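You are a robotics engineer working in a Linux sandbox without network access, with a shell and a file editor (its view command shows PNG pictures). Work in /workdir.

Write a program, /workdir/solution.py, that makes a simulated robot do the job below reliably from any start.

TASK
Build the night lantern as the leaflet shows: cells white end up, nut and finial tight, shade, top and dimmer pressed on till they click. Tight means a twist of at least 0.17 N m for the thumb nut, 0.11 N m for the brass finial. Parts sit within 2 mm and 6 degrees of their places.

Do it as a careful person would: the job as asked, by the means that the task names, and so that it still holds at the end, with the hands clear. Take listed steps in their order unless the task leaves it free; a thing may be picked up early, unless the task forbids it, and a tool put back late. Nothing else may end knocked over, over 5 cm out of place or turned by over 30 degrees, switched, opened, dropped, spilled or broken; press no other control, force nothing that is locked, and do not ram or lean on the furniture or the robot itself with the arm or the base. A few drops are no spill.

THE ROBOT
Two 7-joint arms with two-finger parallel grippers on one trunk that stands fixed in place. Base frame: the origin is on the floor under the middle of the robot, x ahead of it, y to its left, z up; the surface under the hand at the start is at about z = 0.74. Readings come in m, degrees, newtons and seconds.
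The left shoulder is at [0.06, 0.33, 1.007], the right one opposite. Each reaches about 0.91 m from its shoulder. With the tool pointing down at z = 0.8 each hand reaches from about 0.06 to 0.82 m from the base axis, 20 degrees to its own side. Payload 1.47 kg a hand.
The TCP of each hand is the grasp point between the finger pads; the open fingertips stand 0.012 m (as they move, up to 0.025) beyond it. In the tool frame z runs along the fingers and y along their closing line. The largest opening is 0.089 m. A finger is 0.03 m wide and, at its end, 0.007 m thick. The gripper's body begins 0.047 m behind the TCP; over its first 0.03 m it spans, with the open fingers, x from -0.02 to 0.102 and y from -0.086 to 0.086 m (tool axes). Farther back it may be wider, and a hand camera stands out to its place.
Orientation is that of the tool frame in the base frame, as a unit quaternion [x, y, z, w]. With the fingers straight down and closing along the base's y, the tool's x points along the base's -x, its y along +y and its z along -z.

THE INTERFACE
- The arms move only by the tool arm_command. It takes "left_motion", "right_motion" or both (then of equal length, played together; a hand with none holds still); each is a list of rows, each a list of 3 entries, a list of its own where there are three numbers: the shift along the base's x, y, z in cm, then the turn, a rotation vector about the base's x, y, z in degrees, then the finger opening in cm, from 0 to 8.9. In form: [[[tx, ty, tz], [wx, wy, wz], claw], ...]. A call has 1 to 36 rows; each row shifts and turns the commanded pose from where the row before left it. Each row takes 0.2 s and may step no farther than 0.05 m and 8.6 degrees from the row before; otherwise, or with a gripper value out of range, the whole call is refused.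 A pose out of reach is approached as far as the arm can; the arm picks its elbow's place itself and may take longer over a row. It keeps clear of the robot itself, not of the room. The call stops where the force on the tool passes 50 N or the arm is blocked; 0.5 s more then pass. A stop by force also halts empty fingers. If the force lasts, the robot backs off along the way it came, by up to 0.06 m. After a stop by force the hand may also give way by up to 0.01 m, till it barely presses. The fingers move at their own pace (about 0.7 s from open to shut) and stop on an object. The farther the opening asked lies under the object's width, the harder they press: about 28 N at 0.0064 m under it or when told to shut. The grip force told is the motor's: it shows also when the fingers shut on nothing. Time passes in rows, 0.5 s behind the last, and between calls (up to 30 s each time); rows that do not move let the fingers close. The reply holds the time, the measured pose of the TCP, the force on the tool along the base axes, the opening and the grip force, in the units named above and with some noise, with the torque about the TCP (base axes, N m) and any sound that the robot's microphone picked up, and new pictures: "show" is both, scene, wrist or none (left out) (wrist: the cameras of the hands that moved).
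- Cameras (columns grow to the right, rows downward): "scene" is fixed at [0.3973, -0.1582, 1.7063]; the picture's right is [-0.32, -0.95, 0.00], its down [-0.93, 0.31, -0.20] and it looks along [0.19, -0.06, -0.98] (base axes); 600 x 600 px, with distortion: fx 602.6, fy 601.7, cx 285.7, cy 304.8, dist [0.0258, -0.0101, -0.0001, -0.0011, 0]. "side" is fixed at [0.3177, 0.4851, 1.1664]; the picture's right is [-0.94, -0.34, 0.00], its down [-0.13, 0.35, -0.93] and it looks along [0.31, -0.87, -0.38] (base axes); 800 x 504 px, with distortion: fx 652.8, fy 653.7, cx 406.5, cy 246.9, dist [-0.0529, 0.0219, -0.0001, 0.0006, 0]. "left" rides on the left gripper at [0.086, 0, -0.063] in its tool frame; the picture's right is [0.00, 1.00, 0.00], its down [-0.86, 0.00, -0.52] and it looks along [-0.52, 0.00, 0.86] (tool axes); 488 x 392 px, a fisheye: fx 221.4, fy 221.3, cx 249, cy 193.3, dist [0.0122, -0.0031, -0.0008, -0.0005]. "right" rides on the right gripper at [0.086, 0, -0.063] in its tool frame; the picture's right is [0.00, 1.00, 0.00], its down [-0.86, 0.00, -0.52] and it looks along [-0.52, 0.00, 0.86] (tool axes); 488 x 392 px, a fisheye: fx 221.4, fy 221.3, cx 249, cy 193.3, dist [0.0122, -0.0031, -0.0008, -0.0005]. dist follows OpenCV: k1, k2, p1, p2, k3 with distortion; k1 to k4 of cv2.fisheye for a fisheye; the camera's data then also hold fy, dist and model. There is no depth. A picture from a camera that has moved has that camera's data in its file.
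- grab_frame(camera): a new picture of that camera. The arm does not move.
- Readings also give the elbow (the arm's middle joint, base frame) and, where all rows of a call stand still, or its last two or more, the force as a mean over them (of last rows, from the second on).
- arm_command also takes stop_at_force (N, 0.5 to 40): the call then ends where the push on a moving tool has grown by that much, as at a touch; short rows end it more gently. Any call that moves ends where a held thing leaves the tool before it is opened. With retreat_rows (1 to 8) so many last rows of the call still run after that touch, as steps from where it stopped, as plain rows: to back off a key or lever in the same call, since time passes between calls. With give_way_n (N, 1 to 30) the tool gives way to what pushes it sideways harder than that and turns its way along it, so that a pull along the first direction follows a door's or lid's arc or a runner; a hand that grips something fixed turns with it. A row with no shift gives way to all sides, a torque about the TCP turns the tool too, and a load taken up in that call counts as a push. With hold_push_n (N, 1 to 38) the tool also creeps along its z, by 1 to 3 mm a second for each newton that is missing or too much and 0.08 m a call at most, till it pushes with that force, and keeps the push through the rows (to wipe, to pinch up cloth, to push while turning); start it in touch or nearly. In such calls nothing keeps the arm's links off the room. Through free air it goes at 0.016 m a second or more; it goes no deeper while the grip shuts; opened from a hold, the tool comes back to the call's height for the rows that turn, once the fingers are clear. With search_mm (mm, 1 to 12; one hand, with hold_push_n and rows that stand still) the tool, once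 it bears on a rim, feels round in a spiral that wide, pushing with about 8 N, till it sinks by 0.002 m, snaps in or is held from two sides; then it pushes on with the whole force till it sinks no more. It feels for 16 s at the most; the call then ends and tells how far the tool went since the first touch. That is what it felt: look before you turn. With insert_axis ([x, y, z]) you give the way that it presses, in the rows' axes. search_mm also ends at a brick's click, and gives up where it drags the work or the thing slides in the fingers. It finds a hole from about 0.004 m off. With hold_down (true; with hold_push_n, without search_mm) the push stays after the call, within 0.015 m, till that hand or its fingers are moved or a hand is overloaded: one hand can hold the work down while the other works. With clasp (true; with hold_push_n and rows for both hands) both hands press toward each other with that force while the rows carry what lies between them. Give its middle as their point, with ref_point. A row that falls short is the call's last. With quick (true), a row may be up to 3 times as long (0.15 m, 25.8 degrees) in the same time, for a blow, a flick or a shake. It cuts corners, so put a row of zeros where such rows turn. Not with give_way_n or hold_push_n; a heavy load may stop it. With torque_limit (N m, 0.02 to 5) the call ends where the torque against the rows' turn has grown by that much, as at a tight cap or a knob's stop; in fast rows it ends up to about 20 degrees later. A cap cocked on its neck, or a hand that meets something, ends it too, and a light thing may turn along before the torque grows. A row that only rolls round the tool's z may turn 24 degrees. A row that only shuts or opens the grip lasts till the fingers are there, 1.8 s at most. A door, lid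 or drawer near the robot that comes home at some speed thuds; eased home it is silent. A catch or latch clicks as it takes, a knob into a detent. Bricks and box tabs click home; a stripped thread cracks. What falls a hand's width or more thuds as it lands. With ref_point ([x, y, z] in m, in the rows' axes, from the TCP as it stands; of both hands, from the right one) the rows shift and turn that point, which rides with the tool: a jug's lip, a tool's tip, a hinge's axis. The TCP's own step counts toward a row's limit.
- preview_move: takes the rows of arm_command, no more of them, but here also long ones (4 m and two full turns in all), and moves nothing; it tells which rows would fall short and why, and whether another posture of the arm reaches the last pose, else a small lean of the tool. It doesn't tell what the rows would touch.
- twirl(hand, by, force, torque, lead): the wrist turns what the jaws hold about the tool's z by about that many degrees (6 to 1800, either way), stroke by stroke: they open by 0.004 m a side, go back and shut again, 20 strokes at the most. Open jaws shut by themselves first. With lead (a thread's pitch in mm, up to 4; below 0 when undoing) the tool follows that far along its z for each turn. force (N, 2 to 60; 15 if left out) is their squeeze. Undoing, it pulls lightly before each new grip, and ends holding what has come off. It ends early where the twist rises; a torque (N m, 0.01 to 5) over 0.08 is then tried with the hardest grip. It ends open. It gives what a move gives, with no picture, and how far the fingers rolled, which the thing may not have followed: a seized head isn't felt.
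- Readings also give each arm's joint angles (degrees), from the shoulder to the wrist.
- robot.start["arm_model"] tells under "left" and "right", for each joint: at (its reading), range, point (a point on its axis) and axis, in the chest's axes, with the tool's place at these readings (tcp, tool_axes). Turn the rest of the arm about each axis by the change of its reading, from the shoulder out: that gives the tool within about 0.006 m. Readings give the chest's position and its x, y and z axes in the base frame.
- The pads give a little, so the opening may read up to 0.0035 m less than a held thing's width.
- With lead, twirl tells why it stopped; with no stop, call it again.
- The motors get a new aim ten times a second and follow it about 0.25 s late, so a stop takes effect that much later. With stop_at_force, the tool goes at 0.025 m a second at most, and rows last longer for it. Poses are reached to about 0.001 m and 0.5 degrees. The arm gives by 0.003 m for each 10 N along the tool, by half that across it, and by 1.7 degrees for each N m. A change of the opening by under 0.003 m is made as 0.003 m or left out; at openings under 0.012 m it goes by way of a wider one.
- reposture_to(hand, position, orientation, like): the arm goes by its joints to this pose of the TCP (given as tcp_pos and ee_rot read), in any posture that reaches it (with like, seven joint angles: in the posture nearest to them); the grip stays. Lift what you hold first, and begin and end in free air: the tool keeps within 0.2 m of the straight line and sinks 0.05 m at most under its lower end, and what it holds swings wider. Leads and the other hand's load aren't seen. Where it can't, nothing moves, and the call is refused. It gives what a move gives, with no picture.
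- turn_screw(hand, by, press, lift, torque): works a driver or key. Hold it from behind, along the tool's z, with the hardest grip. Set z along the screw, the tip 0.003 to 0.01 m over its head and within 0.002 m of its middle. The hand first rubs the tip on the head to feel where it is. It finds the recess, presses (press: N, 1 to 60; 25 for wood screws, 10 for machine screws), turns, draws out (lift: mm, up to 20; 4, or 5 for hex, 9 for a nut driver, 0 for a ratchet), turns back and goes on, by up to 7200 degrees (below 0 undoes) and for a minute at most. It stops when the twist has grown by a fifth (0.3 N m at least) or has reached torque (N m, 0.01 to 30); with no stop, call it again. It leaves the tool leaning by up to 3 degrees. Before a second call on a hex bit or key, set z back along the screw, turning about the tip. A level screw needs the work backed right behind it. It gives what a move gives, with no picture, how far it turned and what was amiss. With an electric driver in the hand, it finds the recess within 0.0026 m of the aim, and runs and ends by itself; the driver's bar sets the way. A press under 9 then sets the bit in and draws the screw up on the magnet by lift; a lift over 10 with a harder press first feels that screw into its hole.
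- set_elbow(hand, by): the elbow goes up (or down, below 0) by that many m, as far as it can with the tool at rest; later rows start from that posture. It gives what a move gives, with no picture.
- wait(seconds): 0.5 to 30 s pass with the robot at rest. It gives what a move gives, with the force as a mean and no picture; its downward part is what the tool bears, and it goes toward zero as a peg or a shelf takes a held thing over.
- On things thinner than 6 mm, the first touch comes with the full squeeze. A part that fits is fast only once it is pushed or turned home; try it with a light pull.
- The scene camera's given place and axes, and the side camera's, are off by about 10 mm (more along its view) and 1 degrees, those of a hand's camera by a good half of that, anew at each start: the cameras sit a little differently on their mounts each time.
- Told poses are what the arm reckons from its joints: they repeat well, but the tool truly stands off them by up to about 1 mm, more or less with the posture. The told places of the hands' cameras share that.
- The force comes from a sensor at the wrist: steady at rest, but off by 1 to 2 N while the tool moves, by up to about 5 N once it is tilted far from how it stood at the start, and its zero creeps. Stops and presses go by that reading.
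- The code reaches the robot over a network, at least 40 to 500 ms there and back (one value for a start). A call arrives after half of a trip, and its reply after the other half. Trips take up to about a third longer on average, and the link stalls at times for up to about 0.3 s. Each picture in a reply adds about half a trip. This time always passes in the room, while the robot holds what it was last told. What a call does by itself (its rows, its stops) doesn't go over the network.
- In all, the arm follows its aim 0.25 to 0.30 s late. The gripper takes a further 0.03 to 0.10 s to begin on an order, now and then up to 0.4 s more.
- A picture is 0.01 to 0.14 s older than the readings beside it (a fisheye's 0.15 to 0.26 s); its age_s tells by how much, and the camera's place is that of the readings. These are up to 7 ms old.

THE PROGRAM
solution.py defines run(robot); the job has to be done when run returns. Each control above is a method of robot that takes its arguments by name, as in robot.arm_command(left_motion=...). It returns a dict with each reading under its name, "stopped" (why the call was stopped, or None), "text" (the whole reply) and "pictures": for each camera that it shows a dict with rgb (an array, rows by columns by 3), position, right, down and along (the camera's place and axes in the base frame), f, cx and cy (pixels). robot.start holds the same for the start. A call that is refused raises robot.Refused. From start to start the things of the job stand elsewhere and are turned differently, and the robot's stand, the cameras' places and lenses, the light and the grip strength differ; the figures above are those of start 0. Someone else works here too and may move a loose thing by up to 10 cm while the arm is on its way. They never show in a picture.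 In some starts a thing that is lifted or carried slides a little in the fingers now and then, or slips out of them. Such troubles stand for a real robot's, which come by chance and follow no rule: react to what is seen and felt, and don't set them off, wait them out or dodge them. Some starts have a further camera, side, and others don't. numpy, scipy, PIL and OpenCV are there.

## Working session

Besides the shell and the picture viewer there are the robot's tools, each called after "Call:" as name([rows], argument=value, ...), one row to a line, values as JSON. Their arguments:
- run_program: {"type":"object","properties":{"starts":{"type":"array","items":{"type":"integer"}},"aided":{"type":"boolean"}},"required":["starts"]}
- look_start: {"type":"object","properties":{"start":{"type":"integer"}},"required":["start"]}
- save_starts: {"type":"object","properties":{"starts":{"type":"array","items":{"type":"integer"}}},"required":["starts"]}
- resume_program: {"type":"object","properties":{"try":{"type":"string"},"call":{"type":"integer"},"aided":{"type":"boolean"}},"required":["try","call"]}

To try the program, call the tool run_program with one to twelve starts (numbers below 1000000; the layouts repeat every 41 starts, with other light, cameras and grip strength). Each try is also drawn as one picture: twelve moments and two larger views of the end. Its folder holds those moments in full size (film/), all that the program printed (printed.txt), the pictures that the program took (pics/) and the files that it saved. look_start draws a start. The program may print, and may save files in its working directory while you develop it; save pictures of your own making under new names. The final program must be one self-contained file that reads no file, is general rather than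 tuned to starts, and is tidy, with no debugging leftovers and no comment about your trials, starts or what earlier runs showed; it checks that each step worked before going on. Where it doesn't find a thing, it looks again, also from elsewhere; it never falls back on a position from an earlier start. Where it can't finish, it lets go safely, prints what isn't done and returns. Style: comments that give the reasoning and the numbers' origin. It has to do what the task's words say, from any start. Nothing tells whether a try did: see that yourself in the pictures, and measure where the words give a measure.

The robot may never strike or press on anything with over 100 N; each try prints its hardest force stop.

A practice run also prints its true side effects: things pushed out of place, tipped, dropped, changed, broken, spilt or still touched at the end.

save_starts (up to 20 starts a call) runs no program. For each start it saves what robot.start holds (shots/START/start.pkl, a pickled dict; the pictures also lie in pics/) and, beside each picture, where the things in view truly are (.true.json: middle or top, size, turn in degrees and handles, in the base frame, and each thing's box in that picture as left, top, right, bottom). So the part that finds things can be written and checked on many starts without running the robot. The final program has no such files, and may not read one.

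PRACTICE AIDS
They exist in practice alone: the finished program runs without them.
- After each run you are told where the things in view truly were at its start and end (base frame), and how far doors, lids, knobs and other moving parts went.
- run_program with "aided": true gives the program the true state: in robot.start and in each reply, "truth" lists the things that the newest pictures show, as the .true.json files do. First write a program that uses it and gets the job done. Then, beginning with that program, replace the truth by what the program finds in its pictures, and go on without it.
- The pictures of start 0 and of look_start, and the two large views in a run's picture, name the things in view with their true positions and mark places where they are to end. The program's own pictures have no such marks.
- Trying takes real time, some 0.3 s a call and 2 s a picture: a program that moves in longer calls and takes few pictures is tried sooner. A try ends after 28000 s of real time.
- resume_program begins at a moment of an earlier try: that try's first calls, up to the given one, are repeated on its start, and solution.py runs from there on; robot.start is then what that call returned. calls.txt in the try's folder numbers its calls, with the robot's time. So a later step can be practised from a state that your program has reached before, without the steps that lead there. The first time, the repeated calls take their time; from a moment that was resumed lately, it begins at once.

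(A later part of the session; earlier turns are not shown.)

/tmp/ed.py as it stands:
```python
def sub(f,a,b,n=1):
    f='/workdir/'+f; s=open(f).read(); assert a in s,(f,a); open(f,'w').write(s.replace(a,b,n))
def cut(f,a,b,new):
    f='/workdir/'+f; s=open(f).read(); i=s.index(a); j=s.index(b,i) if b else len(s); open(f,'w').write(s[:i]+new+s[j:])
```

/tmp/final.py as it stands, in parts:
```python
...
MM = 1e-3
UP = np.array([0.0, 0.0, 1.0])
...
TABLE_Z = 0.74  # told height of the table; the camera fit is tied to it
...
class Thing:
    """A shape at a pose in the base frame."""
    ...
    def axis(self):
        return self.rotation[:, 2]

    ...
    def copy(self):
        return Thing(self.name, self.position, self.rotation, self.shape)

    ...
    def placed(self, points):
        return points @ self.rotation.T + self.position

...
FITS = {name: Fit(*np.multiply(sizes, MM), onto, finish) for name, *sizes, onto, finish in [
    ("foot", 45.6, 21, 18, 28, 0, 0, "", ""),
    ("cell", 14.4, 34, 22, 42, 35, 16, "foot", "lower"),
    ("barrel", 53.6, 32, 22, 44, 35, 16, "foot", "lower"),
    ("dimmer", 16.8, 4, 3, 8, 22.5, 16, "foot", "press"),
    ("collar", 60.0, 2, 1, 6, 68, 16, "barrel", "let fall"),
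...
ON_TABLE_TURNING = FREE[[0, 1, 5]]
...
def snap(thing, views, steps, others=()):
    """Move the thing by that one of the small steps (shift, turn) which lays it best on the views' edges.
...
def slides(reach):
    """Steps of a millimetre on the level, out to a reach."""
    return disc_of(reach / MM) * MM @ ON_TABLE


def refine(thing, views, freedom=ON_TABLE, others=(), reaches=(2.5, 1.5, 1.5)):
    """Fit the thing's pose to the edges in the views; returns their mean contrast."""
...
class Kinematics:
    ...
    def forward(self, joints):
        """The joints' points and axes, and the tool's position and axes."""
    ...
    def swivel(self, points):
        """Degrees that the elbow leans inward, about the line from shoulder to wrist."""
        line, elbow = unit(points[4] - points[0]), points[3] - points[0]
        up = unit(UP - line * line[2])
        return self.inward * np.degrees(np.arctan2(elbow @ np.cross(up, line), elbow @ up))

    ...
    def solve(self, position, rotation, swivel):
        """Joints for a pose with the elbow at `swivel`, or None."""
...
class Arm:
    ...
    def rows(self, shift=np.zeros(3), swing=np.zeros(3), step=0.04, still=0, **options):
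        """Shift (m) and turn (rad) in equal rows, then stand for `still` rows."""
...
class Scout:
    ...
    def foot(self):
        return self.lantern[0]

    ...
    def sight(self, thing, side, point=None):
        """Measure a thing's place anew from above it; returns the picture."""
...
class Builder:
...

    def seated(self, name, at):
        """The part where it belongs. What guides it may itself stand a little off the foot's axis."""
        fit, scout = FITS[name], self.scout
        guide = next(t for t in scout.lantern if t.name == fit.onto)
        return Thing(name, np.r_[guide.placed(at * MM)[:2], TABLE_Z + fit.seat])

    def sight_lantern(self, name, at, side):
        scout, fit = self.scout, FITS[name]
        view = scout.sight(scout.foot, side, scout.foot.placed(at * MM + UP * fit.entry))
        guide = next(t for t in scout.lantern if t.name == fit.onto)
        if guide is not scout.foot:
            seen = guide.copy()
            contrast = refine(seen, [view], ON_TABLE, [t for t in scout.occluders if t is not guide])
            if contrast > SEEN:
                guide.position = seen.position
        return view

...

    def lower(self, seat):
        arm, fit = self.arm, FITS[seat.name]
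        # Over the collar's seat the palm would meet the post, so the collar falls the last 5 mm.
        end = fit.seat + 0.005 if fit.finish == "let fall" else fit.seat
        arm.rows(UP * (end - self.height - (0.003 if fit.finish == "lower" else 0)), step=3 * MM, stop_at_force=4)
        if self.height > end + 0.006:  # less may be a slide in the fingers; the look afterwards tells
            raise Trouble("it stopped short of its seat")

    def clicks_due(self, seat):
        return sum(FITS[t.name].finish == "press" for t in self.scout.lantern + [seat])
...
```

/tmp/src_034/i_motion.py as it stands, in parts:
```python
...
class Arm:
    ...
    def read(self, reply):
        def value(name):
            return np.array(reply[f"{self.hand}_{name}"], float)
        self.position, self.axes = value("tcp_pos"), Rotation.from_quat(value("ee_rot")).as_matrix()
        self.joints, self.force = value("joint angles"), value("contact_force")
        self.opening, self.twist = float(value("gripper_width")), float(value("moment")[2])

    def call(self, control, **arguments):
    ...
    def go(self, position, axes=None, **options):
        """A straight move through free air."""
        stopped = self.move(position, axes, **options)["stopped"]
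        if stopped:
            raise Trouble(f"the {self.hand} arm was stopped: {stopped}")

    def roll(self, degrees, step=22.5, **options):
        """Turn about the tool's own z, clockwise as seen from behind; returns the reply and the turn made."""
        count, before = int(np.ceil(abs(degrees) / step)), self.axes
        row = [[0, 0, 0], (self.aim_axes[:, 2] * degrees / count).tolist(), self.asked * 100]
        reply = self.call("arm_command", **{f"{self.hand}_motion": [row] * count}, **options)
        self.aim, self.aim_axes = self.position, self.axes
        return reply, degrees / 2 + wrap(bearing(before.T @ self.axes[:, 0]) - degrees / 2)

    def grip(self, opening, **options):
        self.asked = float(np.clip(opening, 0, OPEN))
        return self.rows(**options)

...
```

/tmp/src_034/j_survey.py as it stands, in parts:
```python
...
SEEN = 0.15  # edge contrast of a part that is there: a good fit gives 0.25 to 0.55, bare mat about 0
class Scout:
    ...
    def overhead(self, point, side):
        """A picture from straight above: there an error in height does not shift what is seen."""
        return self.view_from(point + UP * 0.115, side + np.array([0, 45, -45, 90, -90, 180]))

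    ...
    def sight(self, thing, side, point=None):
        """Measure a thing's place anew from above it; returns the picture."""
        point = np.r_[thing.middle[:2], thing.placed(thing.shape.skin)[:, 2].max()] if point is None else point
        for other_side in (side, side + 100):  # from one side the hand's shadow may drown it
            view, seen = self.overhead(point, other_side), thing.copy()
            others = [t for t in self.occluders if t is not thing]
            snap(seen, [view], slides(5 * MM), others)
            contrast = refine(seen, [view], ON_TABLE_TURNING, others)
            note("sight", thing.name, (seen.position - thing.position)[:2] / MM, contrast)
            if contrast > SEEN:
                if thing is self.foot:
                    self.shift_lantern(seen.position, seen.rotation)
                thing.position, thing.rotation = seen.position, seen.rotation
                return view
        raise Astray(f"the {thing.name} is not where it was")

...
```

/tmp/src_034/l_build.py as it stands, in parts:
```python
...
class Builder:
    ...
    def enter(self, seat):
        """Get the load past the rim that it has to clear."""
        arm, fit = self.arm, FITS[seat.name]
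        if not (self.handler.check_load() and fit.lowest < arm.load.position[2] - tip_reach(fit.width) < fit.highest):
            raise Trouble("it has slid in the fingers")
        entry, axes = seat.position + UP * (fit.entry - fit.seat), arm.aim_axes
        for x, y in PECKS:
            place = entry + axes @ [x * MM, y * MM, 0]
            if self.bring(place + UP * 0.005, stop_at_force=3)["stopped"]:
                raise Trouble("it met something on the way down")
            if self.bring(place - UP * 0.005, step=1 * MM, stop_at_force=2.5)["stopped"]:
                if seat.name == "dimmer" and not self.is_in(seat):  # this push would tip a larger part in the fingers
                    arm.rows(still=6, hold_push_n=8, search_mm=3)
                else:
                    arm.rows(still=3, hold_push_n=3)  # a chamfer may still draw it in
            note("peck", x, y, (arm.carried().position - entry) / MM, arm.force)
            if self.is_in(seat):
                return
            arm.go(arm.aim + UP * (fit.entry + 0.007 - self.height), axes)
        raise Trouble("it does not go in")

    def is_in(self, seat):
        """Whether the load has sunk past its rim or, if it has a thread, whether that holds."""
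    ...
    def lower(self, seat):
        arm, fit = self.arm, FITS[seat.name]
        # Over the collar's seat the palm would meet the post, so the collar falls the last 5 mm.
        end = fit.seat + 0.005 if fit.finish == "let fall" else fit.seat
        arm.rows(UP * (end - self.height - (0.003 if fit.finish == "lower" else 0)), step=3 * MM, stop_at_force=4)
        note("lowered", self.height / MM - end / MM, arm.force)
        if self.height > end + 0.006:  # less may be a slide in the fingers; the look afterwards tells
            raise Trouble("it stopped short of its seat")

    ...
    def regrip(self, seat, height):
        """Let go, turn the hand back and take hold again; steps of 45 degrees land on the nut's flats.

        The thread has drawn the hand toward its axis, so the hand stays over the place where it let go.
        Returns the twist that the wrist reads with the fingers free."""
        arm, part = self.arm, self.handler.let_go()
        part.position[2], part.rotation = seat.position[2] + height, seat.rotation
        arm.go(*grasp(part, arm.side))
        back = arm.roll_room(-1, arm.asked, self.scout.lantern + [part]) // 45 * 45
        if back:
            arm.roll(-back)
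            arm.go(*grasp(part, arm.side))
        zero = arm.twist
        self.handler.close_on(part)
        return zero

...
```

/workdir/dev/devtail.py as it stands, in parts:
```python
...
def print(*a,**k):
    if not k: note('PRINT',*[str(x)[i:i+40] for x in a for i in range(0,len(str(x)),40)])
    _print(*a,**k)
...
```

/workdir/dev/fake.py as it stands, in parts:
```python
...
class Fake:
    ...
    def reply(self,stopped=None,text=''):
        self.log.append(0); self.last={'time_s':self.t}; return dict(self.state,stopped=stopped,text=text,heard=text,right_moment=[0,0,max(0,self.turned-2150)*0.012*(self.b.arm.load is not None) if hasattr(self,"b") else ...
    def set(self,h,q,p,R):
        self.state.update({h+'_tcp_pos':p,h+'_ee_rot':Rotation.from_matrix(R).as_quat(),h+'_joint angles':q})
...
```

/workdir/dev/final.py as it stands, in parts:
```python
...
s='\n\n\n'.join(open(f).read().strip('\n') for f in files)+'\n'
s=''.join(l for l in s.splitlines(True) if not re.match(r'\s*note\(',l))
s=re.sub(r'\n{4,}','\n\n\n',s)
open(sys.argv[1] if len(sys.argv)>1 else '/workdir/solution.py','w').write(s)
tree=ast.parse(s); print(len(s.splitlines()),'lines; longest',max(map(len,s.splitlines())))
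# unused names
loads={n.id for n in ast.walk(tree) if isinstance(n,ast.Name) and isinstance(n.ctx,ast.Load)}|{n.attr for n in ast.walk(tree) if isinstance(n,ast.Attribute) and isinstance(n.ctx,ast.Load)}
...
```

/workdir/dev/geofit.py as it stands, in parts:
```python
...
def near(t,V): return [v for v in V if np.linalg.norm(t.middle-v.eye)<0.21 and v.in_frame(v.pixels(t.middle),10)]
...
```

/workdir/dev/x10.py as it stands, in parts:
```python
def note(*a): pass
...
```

```bash
cd /workdir; cat dev/fake.py; cat dev/final.py; cat src/c2_parts.py; cat src/a_head.py
```

```text
"""kinematic stand-in for the robot: tests planning and logic only"""
import sys; sys.path.insert(0,'/workdir/dev')
import lib
from lib import *
import time,copy
def base_clutter():
    try: return pickle.load(open('/tmp/clutter.pkl','rb'))
    except Exception:
        s,st,views,mount=load_views('/workdir/runs/016_start16',8); T=things_of(truth(s))
        for slack in(0.02,0.008,0,0): calibrate(views,T,slack)
        room=Room(); room.chart(views); room.explain(T); r=(room.clutter,room.front,room.wall,origin(s)); pickle.dump(r,open('/tmp/clutter.pkl','wb')); return r
def origin(s):
    T={t['name']:t['centre'] for t in truth(s)}
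    return np.array(T['anchor winch'][:2]) if 'anchor winch' in T else np.array(T['foremast'][:2])-[0.1,0]
class Fake:
    class Refused(Exception): pass
    def __init__(self,s):
        self.start=start(s); self.s=s; self.state={k:v for k,v in self.start.items() if k!='pictures'}; self.t=0; self.log=[]; self.turned=0; self.last={'time_s':0}
    def reply(self,stopped=None,text=''):
        self.log.append(0); self.last={'time_s':self.t}; return dict(self.state,stopped=stopped,text=text,heard=text,right_moment=[0,0,max(0,self.turned-2150)*0.012*(self.b.arm.load is not None) if hasattr(self,"b") else 0],pictures=self.start['pictures'])
    def set(self,h,q,p,R):
        self.state.update({h+'_tcp_pos':p,h+'_ee_rot':Rotation.from_matrix(R).as_quat(),h+'_joint angles':q})
    def reposture_to(self,hand,position,orientation,like):
        self.t+=1.5+np.abs(np.array(like)-self.state[hand+'_joint angles']).max()/70
        self.set(hand,np.array(like),np.array(position),Rotation.from_quat(orientation).as_matrix()); return self.reply()
    def left_command(self,rows):
        arm=self.b.helper.arm; p,R,q=arm.position.copy(),arm.axes,arm.joints
        for sh,w,c in rows:
            assert np.linalg.norm(sh)<=5 and 0<=c<=8.9001
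            p=p+np.array(sh)/100; R=turn(np.radians(w))@R; self.t+=0.2; q=arm.model.follow(q,p,R,2)[-1]
            if not arm.model.within(q,3) and not 28<q[3]<166 or np.linalg.norm(arm.model.forward(q)[2]-p)>0.002: print('   LEFT SHORT',q,p)
        self.set('left',q,p,R); self.state['left_gripper_width']=c/100 or 0.05
        return self.reply()
    def arm_command(self,right_motion=None,left_motion=None,show=None,stop_at_force=None,hold_push_n=None,torque_limit=None,search_mm=None,insert_axis=None,give_way_n=None):
        if left_motion: return self.left_command(left_motion)
        arm=self.b.arm; p,R,q=arm.position.copy(),arm.axes,arm.joints; stopped=None; text=''
        assert 1<=len(right_motion)<=36
        for sh,w,c in right_motion:
            assert np.linalg.norm(sh)<=5 and (np.linalg.norm(w)<=8.6 or np.linalg.norm(w)<=24 and not any(sh)) and 0<=c<=8.9001
            p=p+np.array(sh)/100; R=turn(np.radians(w))@R; self.t+=max(0.2,np.linalg.norm(sh)/2.5 if stop_at_force else 0)
            if arm.load is not None:
                f=FITS[arm.load.name]; under=p+R@arm.load.position; on=arm.load.name!='foot' and np.linalg.norm((under-self.b.scout.foot.position)[:2])<0.05
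                floor=TABLE_Z+(f.seat+{'press':0.0014,'screw':0.006}.get(f.finish,0) if on else 0)
                if stop_at_force and sh[2]<0 and under[2]<floor: p[2]+=floor-under[2]; stopped='touch'
                if sh[2]>0 and f.finish=='screw' and on: p[2]-=sh[2]/100; self.turned=165; self.state['right_contact_force']=[0,0,-4]
                else: self.state['right_contact_force']=[0,0,0]
                if torque_limit:
                    if abs(sum(np.linalg.norm(x[1]) for x in right_motion)-165)<1: self.turned=0
                    self.turned+=np.linalg.norm(w)
                    if self.turned>2160+(70 if torque_limit>0.12 else 0): stopped='torque'
                elif hold_push_n==2: self.turned+=np.linalg.norm(w)
                if hold_push_n and hold_push_n>=18: text='snap'
            q=arm.model.follow(q,p,R,2)[-1]
            if not arm.model.within(q,3) and not 28<q[3]<166 or np.linalg.norm(arm.model.forward(q)[2]-p)>0.002: print('   SHORT',q,p)
            if stopped: break
        self.t+=0.8; self.set('right',q,p,R)
        if c>0: self.state['right_gripper_width']=c/100
        elif arm.load is None:
            tip=p+R[:,2]*0.022; near=[t for t in self.b.room.things if np.linalg.norm((t.position-tip)[:2])<0.03 and (t not in self.b.scout.lantern or len(self.b.scout.lantern)==1)]
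            self.state['right_gripper_width']=FITS[near[0].name if near else self.b.to_do[0]].width
        return self.reply(stopped,text)
def fake_survey(self,names,spread=1.0):
    if self.lantern: print('   resurvey'); self.tour(spread); return
    s=self.arm.robot.s; clutter,front,wall,o=base_clutter(); d=origin(s)-o
    self.room.clutter=cv2.warpAffine(clutter,np.float32([[1,0,round(d[1]/0.002)],[0,1,round(d[0]/0.002)]]),clutter.shape[::-1],flags=cv2.INTER_NEAREST,borderMode=cv2.BORDER_REPLICATE)
    self.room.maps={}; self.room.front,self.room.wall=0.2,true_wall(s)+0.003; self.room.block(self.room.clutter>0)
    T=things_of(truth(s)); self.room.things=T; self.lantern=[t for t in T if t.name=='foot']; self.tour(spread); self.measure_foot()
def fake_measure(self,views=(),fit_camera=False):
    for side in sorted((210,330,90),key=self.arm.wrist_turn): self.overhead(self.foot.position+UP*0.047,side)
Scout.survey=fake_survey; Scout.measure_foot=fake_measure
lib.coat_share=lambda *a: 0; lib.snap=lambda *a,**k: 0.3; lib.refine=lambda *a,**k: 0.3; lib.shift_along=lambda *a: (0,0.3)
_bare=Scout.is_bare; Scout.is_bare=lambda self,spot,radius,side: bool(self.overhead(spot+UP*0.04,side))
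Arm.view_in=lambda self,reply: View(reply['pictures'][self.hand],self.mount,(self.position,self.axes,self.opening)) if 'arm_model' in reply and 'stopped' not in reply or not self.robot.log else 1
_over=Scout.overhead
def over(self,point,side):
    v=_over(self,point,side); eye=self.arm.position+self.arm.axes@CAMERA; off=np.linalg.norm((eye-point)[:2])
    if off>0.02: events.append(f'oblique {off*1e3:.0f}')
    return v
Scout.overhead=over
def note(*a):
    if a[0]=='grip' and (a[3] or a[1]=='foot'): events.append(f'{a[1]} lean {a[3]}')
    if a[0]=='stroke': strokes.append(round(a[1]))
lib.note=note
def trial(s):
    global events,strokes
    events=[];strokes=[]; rb=Fake(s); t0=time.process_time(); b=rb.b=Builder(rb)
    try: b.build(); b.withdraw()
    except Trouble as e: print('   END',e)
    print(s,'left',b.to_do,'calls',len(rb.log),'t',round(rb.t),'cpu',round(time.process_time()-t0,1),'strokes',len(strokes),events,flush=True)
if __name__=='__main__':
    for s in sys.argv[1:]: trial(int(s))
"""Build the final solution.py: no notes, no logger, PEP 8 blank lines."""
import ast,glob,re,sys
files=sorted(glob.glob('/workdir/src/*.py'),key=lambda f:f.split('/')[-1].replace('c2','cz'))
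s='\n\n\n'.join(open(f).read().strip('\n') for f in files)+'\n'
s=''.join(l for l in s.splitlines(True) if not re.match(r'\s*note\(',l))
s=re.sub(r'\n{4,}','\n\n\n',s)
open(sys.argv[1] if len(sys.argv)>1 else '/workdir/solution.py','w').write(s)
tree=ast.parse(s); print(len(s.splitlines()),'lines; longest',max(map(len,s.splitlines())))
# unused names
loads={n.id for n in ast.walk(tree) if isinstance(n,ast.Name) and isinstance(n.ctx,ast.Load)}|{n.attr for n in ast.walk(tree) if isinstance(n,ast.Attribute) and isinstance(n.ctx,ast.Load)}
for n in ast.walk(tree):
    if isinstance(n,(ast.FunctionDef,ast.ClassDef)) and n.name not in loads and not n.name.startswith('__') and n.name!='run': print('unused def',n.name)
    if isinstance(n,(ast.Import,ast.ImportFrom)):
        for a in n.names:
            if (a.asname or a.name) not in loads: print('unused import',a.name)
    if isinstance(n,ast.Attribute) and isinstance(n.ctx,ast.Store) and n.attr not in loads: print('unused attr',n.attr)
    if isinstance(n,ast.FunctionDef):
        l={m.id for m in ast.walk(n) if isinstance(m,ast.Name) and isinstance(m.ctx,ast.Load)}
        for m in ast.walk(n):
            if isinstance(m,ast.Name) and isinstance(m.ctx,ast.Store) and m.id not in l and m.id!='_': print('unused var',n.name,m.id)
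        for a in n.args.args:
            if a.arg not in l and a.arg!='self': print('unused arg',n.name,a.arg)
for n in tree.body:
    if isinstance(n,ast.Assign):
        for m in ast.walk(n):
            if isinstance(m,ast.Name) and isinstance(m.ctx,ast.Store) and m.id not in loads: print('unused global',m.id)


# ---- The parts and the fingers ----

# The kit. Outer sizes are the parts' own; rims, bores and steps were measured from
# pictures at close range and are good to about 0.2 mm.
def tube(inner, outer, height):
    return Shape(Solid([(inner, 0), (outer, 0), (outer, height), (inner, height)]))


PIN = heading(-90) * 44.0  # the dimmer's pin on the foot, mm
SOCKETS = [heading(90 + 120 * k) * 12.1 for k in range(3)]  # one lies opposite the pin
SHAPES = {
    "foot": Shape(Solid([(0, 0), (56, 0), (56, 13), (53, 16), (22.8, 16), (22.8, 34.7),
                         (2.6, 35, 0), (2.6, 87), (0, 87)]),
                  Solid([(0, 15), (2.4, 15, 0), (2.4, 22.5), (0, 22.5)], PIN),
                  *(Solid([(0, 17), (7.75, 17, 0), (7.75, 35.2), (7.75, 36, 0), (0, 36)], at, hollow=True)
                    for at in SOCKETS)),
    "pin": Shape(Solid([(0, 0), (2.4, 0, 0), (2.4, 6.5), (0, 6.5)])),
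    "socket": Shape(Solid([(7.75, 0, 0), (7.75, 0.1)])),  # its rim alone
    "cell": Shape(Solid([(0, 0), (7.2, 0), (7.2, 38.4), (7.2, 48.9), (2.7, 48.9, 0), (2.7, 50.2), (0, 50.2)])),
    "barrel": tube(23.4, 26.8, 52),
    "dimmer": Shape(Solid([(4.4, 0), (8.4, 0), (8.4, 14.3), (0, 15), (0, 5, 0), (3, 5, 0)])),
    "collar": tube(27.4, 30, 11.9),
    "plate": Shape(Solid([(3.4, 0), (27, 0), (27, 8.3), (22.4, 8), (22.6, 13.7), (20, 13.6), (19.9, 8.2), (3.4, 8)])),
    "nut": Shape(Solid([(3.6, 0), (7, 0), (7, 6, 0), (12.3, 6), (12.3, 15.8), (3.6, 16)])),
    "filter": tube(15.9, 18.85, 34),
    "shade": Shape(Solid([(23.2, 0), (27, 0), (26.3, 18, 0), (25, 36, 0), (23.6, 52), (20.05, 52)])),
    "top": Shape(Solid([(0, 0), (19.7, 0), (19.7, 6, 0), (25, 6), (25, 14), (15, 17, 0),
                        (2.3, 18.5, 0), (2.3, 26), (0, 26)])),
    "finial": Shape(Solid([(0, 0), (9, 0), (9, 12, 0), (12.5, 15.3), (12.5, 23.9), (8, 28.2), (0, 28.2)])),
}
TUBES = ("barrel", "collar", "filter")  # the same both ways up
# How far a part's axis can lean when it has fallen on the table, from the faces of its hull.
RESTS = {"cell": (90,), "barrel": (90,), "dimmer": (90, 180), "collar": (90,), "plate": (90, 180), "nut": (48, 90, 180),
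         "filter": (90,), "shade": (93.5, 180), "top": (90, 154), "finial": (75, 90, 136, 180)}


def resting(name, spot, tilt, toward):
    """A part on the table with its middle over the spot and its axis leaning toward a bearing."""
    thing = Thing(name, spot, about_z(toward) @ turn([0, np.radians(tilt), 0]))
    thing.position += spot - thing.middle
    thing.position[2] += TABLE_Z - thing.placed(thing.shape.skin)[:, 2].min()
    return thing


class Fit(NamedTuple):
    """How a part is held and how it goes on."""
    width: float  # between the fingers
    tips: float  # the fingertips above its underside
    lowest: float  # any lower, they would meet the lantern or the part the palm
    highest: float  # any higher, they would not hold it
    entry: float  # its underside above the foot's, where it would strike a rim if it were off
    seat: float  # the same where it belongs
    onto: str  # the part that guides it
    finish: str


FITS = {name: Fit(*np.multiply(sizes, MM), onto, finish) for name, *sizes, onto, finish in [
    ("foot", 45.6, 21, 18, 28, 0, 0, "", ""),
    ("cell", 14.4, 34, 22, 42, 35, 16, "foot", "lower"),
    ("barrel", 53.6, 32, 22, 44, 35, 16, "foot", "lower"),
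    ("dimmer", 16.8, 4, 3, 8, 22.5, 16, "foot", "press"),
    ("collar", 60.0, 2, 1, 6, 68, 16, "barrel", "let fall"),
    ("plate", 53.6, 2, 0, 4, 87, 68, "foot", "lower"),
    ("nut", 24.2, 8, 6, 11, 87, 77, "foot", "screw"),
    ("filter", 37.7, 16, 8, 27, 82, 77, "plate", "lower"),
    ("shade", 48.5, 36, 26, 43, 82, 77, "plate", "press"),
    ("top", 49.7, 6.5, 3, 9, 129, 123, "shade", "press"),
    ("finial", 24.8, 13, 5, 19, 150, 141, "top", "screw")]}
# The leaflet's order, with each part's place on the foot (mm).
STEPS = ([("cell", socket) for socket in SOCKETS] + [("barrel", np.zeros(3)), ("dimmer", PIN)]
         + [(name, np.zeros(3)) for name in ("collar", "plate", "nut", "filter", "shade", "top", "finial")])

"""Builds the night lantern in the leaflet's order.

The right hand's camera tours the mat. Each part is found by its colour and measured by
fitting its known form to the edges in the pictures; the same fits take out the error of
the camera's mount. A part is measured again just before it is taken, looked at in the
fingers, and put on by feel: loose parts are lowered and looked at, snap fits are pushed
until they are heard to click, threads are turned until the wrist feels the twist asked.

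Whatever does not go as planned raises Trouble. The hands are then cleared, the table and
the lantern are looked over anew, a fallen part is stood up, and the step is tried again.
Lengths are in metres and angles in degrees, unless a comment says otherwise.
"""
from contextlib import suppress
from functools import cached_property, lru_cache
from itertools import islice, product
from typing import NamedTuple

import numpy as np
import cv2
from scipy.ndimage import binary_dilation
from scipy.optimize import linear_sum_assignment
from scipy.spatial import KDTree
from scipy.spatial.transform import Rotation

MM = 1e-3
UP = np.array([0.0, 0.0, 1.0])
AROUND = np.vstack([np.zeros(3), np.eye(3), -np.eye(3)])  # a point and its six neighbours
TABLE_Z = 0.74  # told height of the table; the camera fit is tied to it


# ---- Geometry ----

def unit(v):
    return v / (np.linalg.norm(v, axis=-1, keepdims=True) + 1e-12)


def turn(rotvec):
    """Rotation matrix of a rotation vector in radians."""
    return cv2.Rodrigues(np.asarray(rotvec, float))[0]


def about_z(degrees):
    return turn(UP * np.radians(degrees))


def rotvec_of(matrix):
    return Rotation.from_matrix(matrix).as_rotvec()


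def wrap(degrees, period=360.0):
    return (degrees + period / 2) % period - period / 2


def bearing(v):
    return float(np.degrees(np.arctan2(v[1], v[0])))


def heading(degrees):
    return about_z(degrees)[:, 0]


def level_distance(a, b):
    """The distance as seen from above."""
    return np.linalg.norm((a - b)[..., :2], axis=-1)


def angle_between(a, b):
    return float(np.degrees(np.arccos(np.clip(unit(a) @ unit(b), -1, 1))))
```

```bash
cd /workdir; ls runs | tail -5; cat runs/036*/printed.txt | cut -c1-220
```

```text
034_start259
034_start261
034_start266
035_start249
036_start3
rep 22.5 [-89.4 -20.2  85.2 119.7  22.4  63.9 -89.4] [ 519.7 -309.9  949.9] [-0.2  0.  -0.3] (5.5, [0.111, -0.232, 1.2839], None, False)
-0.02 32.5 [-91.7 -29.1  84.1 119.   31.3  67.6 -96.1] [ 519.8 -310.2  950.1] [-0.2  0.  -0.3] (6.6, [0.116, -0.1939, 1.2659], None, False)
-0.03 46.9 [ -94.8  -41.8   81.4  117.7   42.9   74.9 -104.9] [ 519.6 -309.7  950.1] [-0.3 -0.   0. ] (7.7, [0.128, -0.1459, 1.2309], None, False)
still 46.8 [ -94.8  -41.7   81.5  117.7   42.8   74.9 -104.8] [ 519.5 -309.5  949.9] [-0.1  0.1  0. ] (8.6, [0.128, -0.1459, 1.2309], None, False)
rep 6.3 [-83.4  -5.7  84.1 120.3   6.5  60.6 -77.3] [ 520.2 -309.5  950. ] [ 0.1  0.2 -0.2] (10.2, [0.1091, -0.301, 1.299], None, False)
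-0.02 24.9 [-90.  -22.3  85.  119.5  24.7  64.8 -91.4] [ 519.8 -309.7  950.4] [-0.2  0.   0. ] (11.4, [0.1121, -0.223, 1.2801], None, False)
-0.03 38.5 [ -93.2  -34.4   83.1  118.3   36.4   70.7 -100.1] [ 519.6 -310.3  950.3] [-0.1  0.1 -0.1] (12.6, [0.1212, -0.173, 1.2518], None, False)
still 38.4 [ -93.2  -34.3   83.2  118.3   36.3   70.6 -100.1] [ 519.7 -310.2  950.3] [-0.1  0.1 -0.1] (13.5, [0.1212, -0.173, 1.2518], None, False)
rep 11.7 [-14.1 -24.8  23.5 142.   11.1  61.6 -72.9] [ 400.1 -259.8  949.5] [0.1 0.1 0. ] (15.9, [-0.0122, -0.2899, 1.2929], None, False)
-0.02 26.2 [-37.1 -32.1  43.3 141.1  23.8  65.5 -83.9] [ 399.6 -260.1  950.2] [0.2 0.1 0. ] (17.2, [-0.017, -0.2271, 1.2759], None, False)
-0.03 39.7 [-51.2 -41.2  53.5 140.   34.2  71.1 -93.1] [ 399.8 -260.4  950.4] [0.1 0.1 0. ] (18.4, [-0.013, -0.1709, 1.248], None, False)
still 39.5 [-51.1 -41.1  53.4 140.   34.2  71.1 -93.1] [ 399.8 -260.4  950.5] [0.3 0.  0. ] (19.3, [-0.013, -0.1718, 1.2481], None, False)
rep 18.4 [-146.8  -31.6  145.4   82.2   18.1   71.9  -78.2] [ 660.3 -249.9  950. ] [-0.1  0.1  0. ] (22.0, [0.2359, -0.251, 1.2341], None, False)
-0.02 31.1 [-135.5  -37.8  127.4   81.7   30.2   75.2  -84.9] [ 660.  -250.1  950.2] [-0.  -0.2  0.1] (23.2, [0.2352, -0.2159, 1.219], None, False)
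-0.03 46.3 [-128.2  -47.1  111.4   80.4   43.5   81.4  -91.5] [ 659.9 -249.8  949.8] [-0.1  0.1  0.1] (24.4, [0.239, -0.181, 1.192], None, False)
still 46.3 [-128.3  -47.1  111.5   80.4   43.5   81.4  -91.5] [ 660.  -250.2  949.8] [-0.1  0.1  0.1] (25.3, [0.239, -0.1819, 1.193], None, False)
```

```bash
cd /workdir; export OMP_NUM_THREADS=1 OPENBLAS_NUM_THREADS=1; cat > /tmp/e1.py <<'EOF'
exec(open('/tmp/ed.py').read())
sub('src/i_motion.py','''    def grip(self, opening, **options):''','''    def tuck_elbow(self):
        """Rolling to and fro lets the elbow creep toward the wall; lowering it by 2 cm leans it 15 degrees back."""
        if 3 < self.model.swivel(self.model.forward(self.joints)[0]) < 22:  # straight up, it could go either way
            with suppress(NoWay):
                self.call("set_elbow", hand=self.hand, by=-0.02)

    def grip(self, opening, **options):''')
sub('src/l_build.py','''            arm.roll(-back)
''','''            arm.roll(-back)
            arm.tuck_elbow()
''')
sub('src/l_build.py','''            arm.go(arm.aim + UP * (fit.entry + 0.007 - self.height), axes)
''','''            arm.go(arm.aim + UP * (fit.entry + 0.007 - self.height), axes)
            if fit.finish == "screw":
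                arm.tuck_elbow()
''')
cut('src/j_survey.py','''            view, seen = self.overhead(point, other_side), thing.copy()''','''            note("sight"''','''            view, near, far = self.overhead(point, other_side), thing.copy(), thing.copy()
            others = [t for t in self.occluders if t is not thing]
            snap(far, [view], slides(5 * MM), others)
            contrasts = [refine(fit, [view], ON_TABLE_TURNING, others) for fit in (near, far)]
            # One ring of a round part may be taken for the next, so a move has to fit clearly better.
            seen, contrast = (far, contrasts[1]) if contrasts[1] > 1.15 * contrasts[0] else (near, contrasts[0])
''')
sub('src/j_survey.py','''(seen.position - thing.position)[:2] / MM, contrast)
            if contrast > SEEN:
                if thing is''','''(seen.position - thing.position)[:2] / MM, contrasts, (far.position - near.position)[:2] / MM)
            if contrast > SEEN:
                if thing is''')
EOF
python3 /tmp/e1.py; grep -n "def sight" -A22 src/j_survey.py
```

```text
168:    def sight(self, thing, side, point=None):
169-        """Measure a thing's place anew from above it; returns the picture."""
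170-        point = np.r_[thing.middle[:2], thing.placed(thing.shape.skin)[:, 2].max()] if point is None else point
171-        for other_side in (side, side + 100):  # from one side the hand's shadow may drown it
172-            view, near, far = self.overhead(point, other_side), thing.copy(), thing.copy()
173-            others = [t for t in self.occluders if t is not thing]
174-            snap(far, [view], slides(5 * MM), others)
175-            contrasts = [refine(fit, [view], ON_TABLE_TURNING, others) for fit in (near, far)]
176-            # One ring of a round part may be taken for the next, so a move has to fit clearly better.
177-            seen, contrast = (far, contrasts[1]) if contrasts[1] > 1.15 * contrasts[0] else (near, contrasts[0])
178-            note("sight", thing.name, (seen.position - thing.position)[:2] / MM, contrasts, (far.position - near.position)[:2] / MM)
179-            if contrast > SEEN:
180-                if thing is self.foot:
181-                    self.shift_lantern(seen.position, seen.rotation)
182-                thing.position, thing.rotation = seen.position, seen.rotation
183-                return view
184-        raise Astray(f"the {thing.name} is not where it was")
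185-
186-    def easy(self, places):
187-        """Where the upright hand can work turned any way, and the left one can hold the top (from the arms' models)."""
188-        right, left = (level_distance(places, arm.model.shoulder) for arm in (self.arm, self.arm.other))
189-        return (right > 0.32) & (right < 0.645) & (left < 0.88) & (places[..., 1] > self.room.wall + 0.135)
190-
```

```bash
cd /workdir; export OMP_NUM_THREADS=1 OPENBLAS_NUM_THREADS=1; cat > /tmp/e2.py <<'EOF'
exec(open('/tmp/ed.py').read())
cut('src/l_build.py','''    def lower(self, seat):''','''        note("lowered"''','''    def lower(self, seat):
        arm, fit = self.arm, FITS[seat.name]
        # Over the collar's seat the palm would meet the post, so the collar falls the last 5 mm.
        end = fit.seat + 0.005 if fit.finish == "let fall" else fit.seat
        down = UP * (end - self.height - (0.003 if fit.finish == "lower" else 0))
        # The part's own play makes up for half of what its guide stands off the foot's axis.
        inward = (self.scout.foot.position - self.guide(seat.name).position) * [0.5, 0.5, 0]
        arm.rows(down + inward, step=3 * MM, stop_at_force=4)
''')
cut('src/l_build.py','''    def seated(self, name, at):''','''        if guide is not scout.foot:''','''    def guide(self, name):
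        """What guides a part to its seat; it may itself stand a little off the foot's axis."""
        return next(t for t in self.scout.lantern if t.name == FITS[name].onto)

    def seated(self, name, at):
        """The part where it belongs."""
        return Thing(name, np.r_[self.guide(name).placed(at * MM)[:2], TABLE_Z + FITS[name].seat])

    def sight_lantern(self, name, at, side):
        scout, guide = self.scout, self.guide(name)
        view = scout.sight(scout.foot, side, scout.foot.placed(at * MM + UP * FITS[name].entry))
''')
sub('dev/fake.py','''    def left_command(self,rows):''','''    def set_elbow(self,hand,by):
        arm=self.b.arm; K=arm.model; sw=K.swivel(K.forward(arm.joints)[0]); q=K.solve(arm.position,arm.axes,sw+15); events.append(f'tuck {sw:.0f}')
        if q is not None: self.set(hand,q,arm.position,arm.axes)
        return self.reply()
    def left_command(self,rows):''')
EOF
python3 /tmp/e2.py; grep -n "def guide" -A24 src/l_build.py; cat dev/lib.py | head -30; (timeout 500 python3 dev/fake.py 0 17 6 3 > /tmp/f1.txt 2>&1 &  timeout 500 python3 dev/fake.py 25 29 12 8 > /tmp/f2.txt 2>&1; wait); cat /tmp/f1.txt /tmp/f2.txt | cut -c1-400; python3 dev/final.py /tmp/final2.py
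```

```text
117:    def guide(self, name):
118-        """What guides a part to its seat; it may itself stand a little off the foot's axis."""
119-        return next(t for t in self.scout.lantern if t.name == FITS[name].onto)
120-
121-    def seated(self, name, at):
122-        """The part where it belongs."""
123-        return Thing(name, np.r_[self.guide(name).placed(at * MM)[:2], TABLE_Z + FITS[name].seat])
124-
125-    def sight_lantern(self, name, at, side):
126-        scout, guide = self.scout, self.guide(name)
127-        view = scout.sight(scout.foot, side, scout.foot.placed(at * MM + UP * FITS[name].entry))
128-        if guide is not scout.foot:
129-            seen = guide.copy()
130-            contrast = refine(seen, [view], ON_TABLE, [t for t in scout.occluders if t is not guide])
131-            note("guide", (seen.position - guide.position)[:2] / MM, (seen.position - scout.foot.position)[:2] / MM, contrast)
132-            if contrast > SEEN:
133-                guide.position = seen.position
134-        return view
135-
136-    def mount(self, name, at):
137-        """Fetch a part and put it on."""
138-        note("MOUNT", name)
139-        part = self.find(name)
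140-        self.offered, self.room.unsure = gap(part, self.scout.foot) < 0, []
141-        _, offset, _, _ = self.plan_stance(self.seated(name, at), at)
import sys,glob; sys.path.insert(0,'/workdir/dev')
from common import *
for _f in sorted(glob.glob('/workdir/src/*.py'),key=lambda f:f.split('/')[-1].replace('c2','cz')):
    exec(compile(open(_f).read(),_f,'exec'))
np.set_printoptions(precision=2,suppress=True,linewidth=200)
NAME={'lantern foot':'foot','green cell':'cell','battery barrel':'barrel','brass collar':'collar','light plate':'plate','amber filter':'filter','thumb nut':'nut','lantern shade':'shade','lantern top':'top','brass finial':'finial','dimmer cap':'dimmer'}
def things_of(T): return [Thing(NAME[t['name']],[*t['centre'][:2],0.74],about_z(t['yaw'])) for t in T if t['name'] in NAME]
def true_wall(s): return [t for t in truth(s) if t['name'] in('anchor winch','foremast')][0]['centre'][1]-0.665
def hand_of(r,h): return (np.array(r[h+'_tcp_pos']),Rotation.from_quat(r[h+'_ee_rot']).as_matrix(),r[h+'_gripper_width'])
def room_picture(room):
    h=room.heights(0); im=cv2.applyColorMap(np.uint8(np.clip(h/0.28,0,1)**0.5*255),cv2.COLORMAP_VIRIDIS)
    im[:,int((room.wall-room.Y[0])/room.CELL)]=(0,0,255)
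    return im[::-1,::-1].copy()
class FakeRobot:
    class Refused(Exception): pass
    def __init__(self,s): self.start=start(s)
SURVEYS=sorted(glob.glob('/workdir/runs/01[456]_start*'))
def load_views(run,limit=None,mount=None):
    st,log=pickle.load(open(run+'/log.pkl','rb')); mount=np.zeros(6) if mount is None else mount
    views=[View(r['pictures']['right'],mount,hand_of(r,'right')) for n,kw,r in log if not isinstance(r,str) and r.get('pictures') and 'right' in r['pictures']]
    return int(run.split('start')[-1]),st,views[:limit],mount
def note(*a): pass
0 left [] calls 416 t 714 cpu 14.0 strokes 14 ['cell lean 15']
17 left [] calls 446 t 775 cpu 17.6 strokes 14 ['cell lean 25', 'collar lean 15', 'shade lean 15']
6 left [] calls 441 t 759 cpu 15.9 strokes 16 ['foot lean 15']
3 left [] calls 411 t 695 cpu 15.0 strokes 14 ['collar lean 15']
25 left [] calls 415 t 706 cpu 12.9 strokes 14 ['foot lean 0']
29 left [] calls 459 t 784 cpu 14.7 strokes 14 ['foot lean 0', 'dimmer lean 15', 'collar lean 15']
12 left [] calls 416 t 707 cpu 13.5 strokes 14 ['collar lean 15']
8 left [] calls 428 t 729 cpu 19.4 strokes 14 ['oblique 30', 'collar lean 35', 'plate lean 25']
2192 lines; longest 120
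```

```bash
cd /workdir; python3 dev/final.py; rm -rf /tmp/src_037; cp -r src /tmp/src_037; cp solution.py /tmp/sol_037.py; python3 -c "
import ast,sys; ast.parse(open('/workdir/solution.py').read()); import importlib.util as u; s=u.spec_from_file_location('s','/workdir/solution.py'); m=u.module_from_spec(s); s.loader.exec_module(m); print('ok')"; grep -n "note\|open(\|pickle" solution.py
```

```text
2192 lines; longest 120
ok
```

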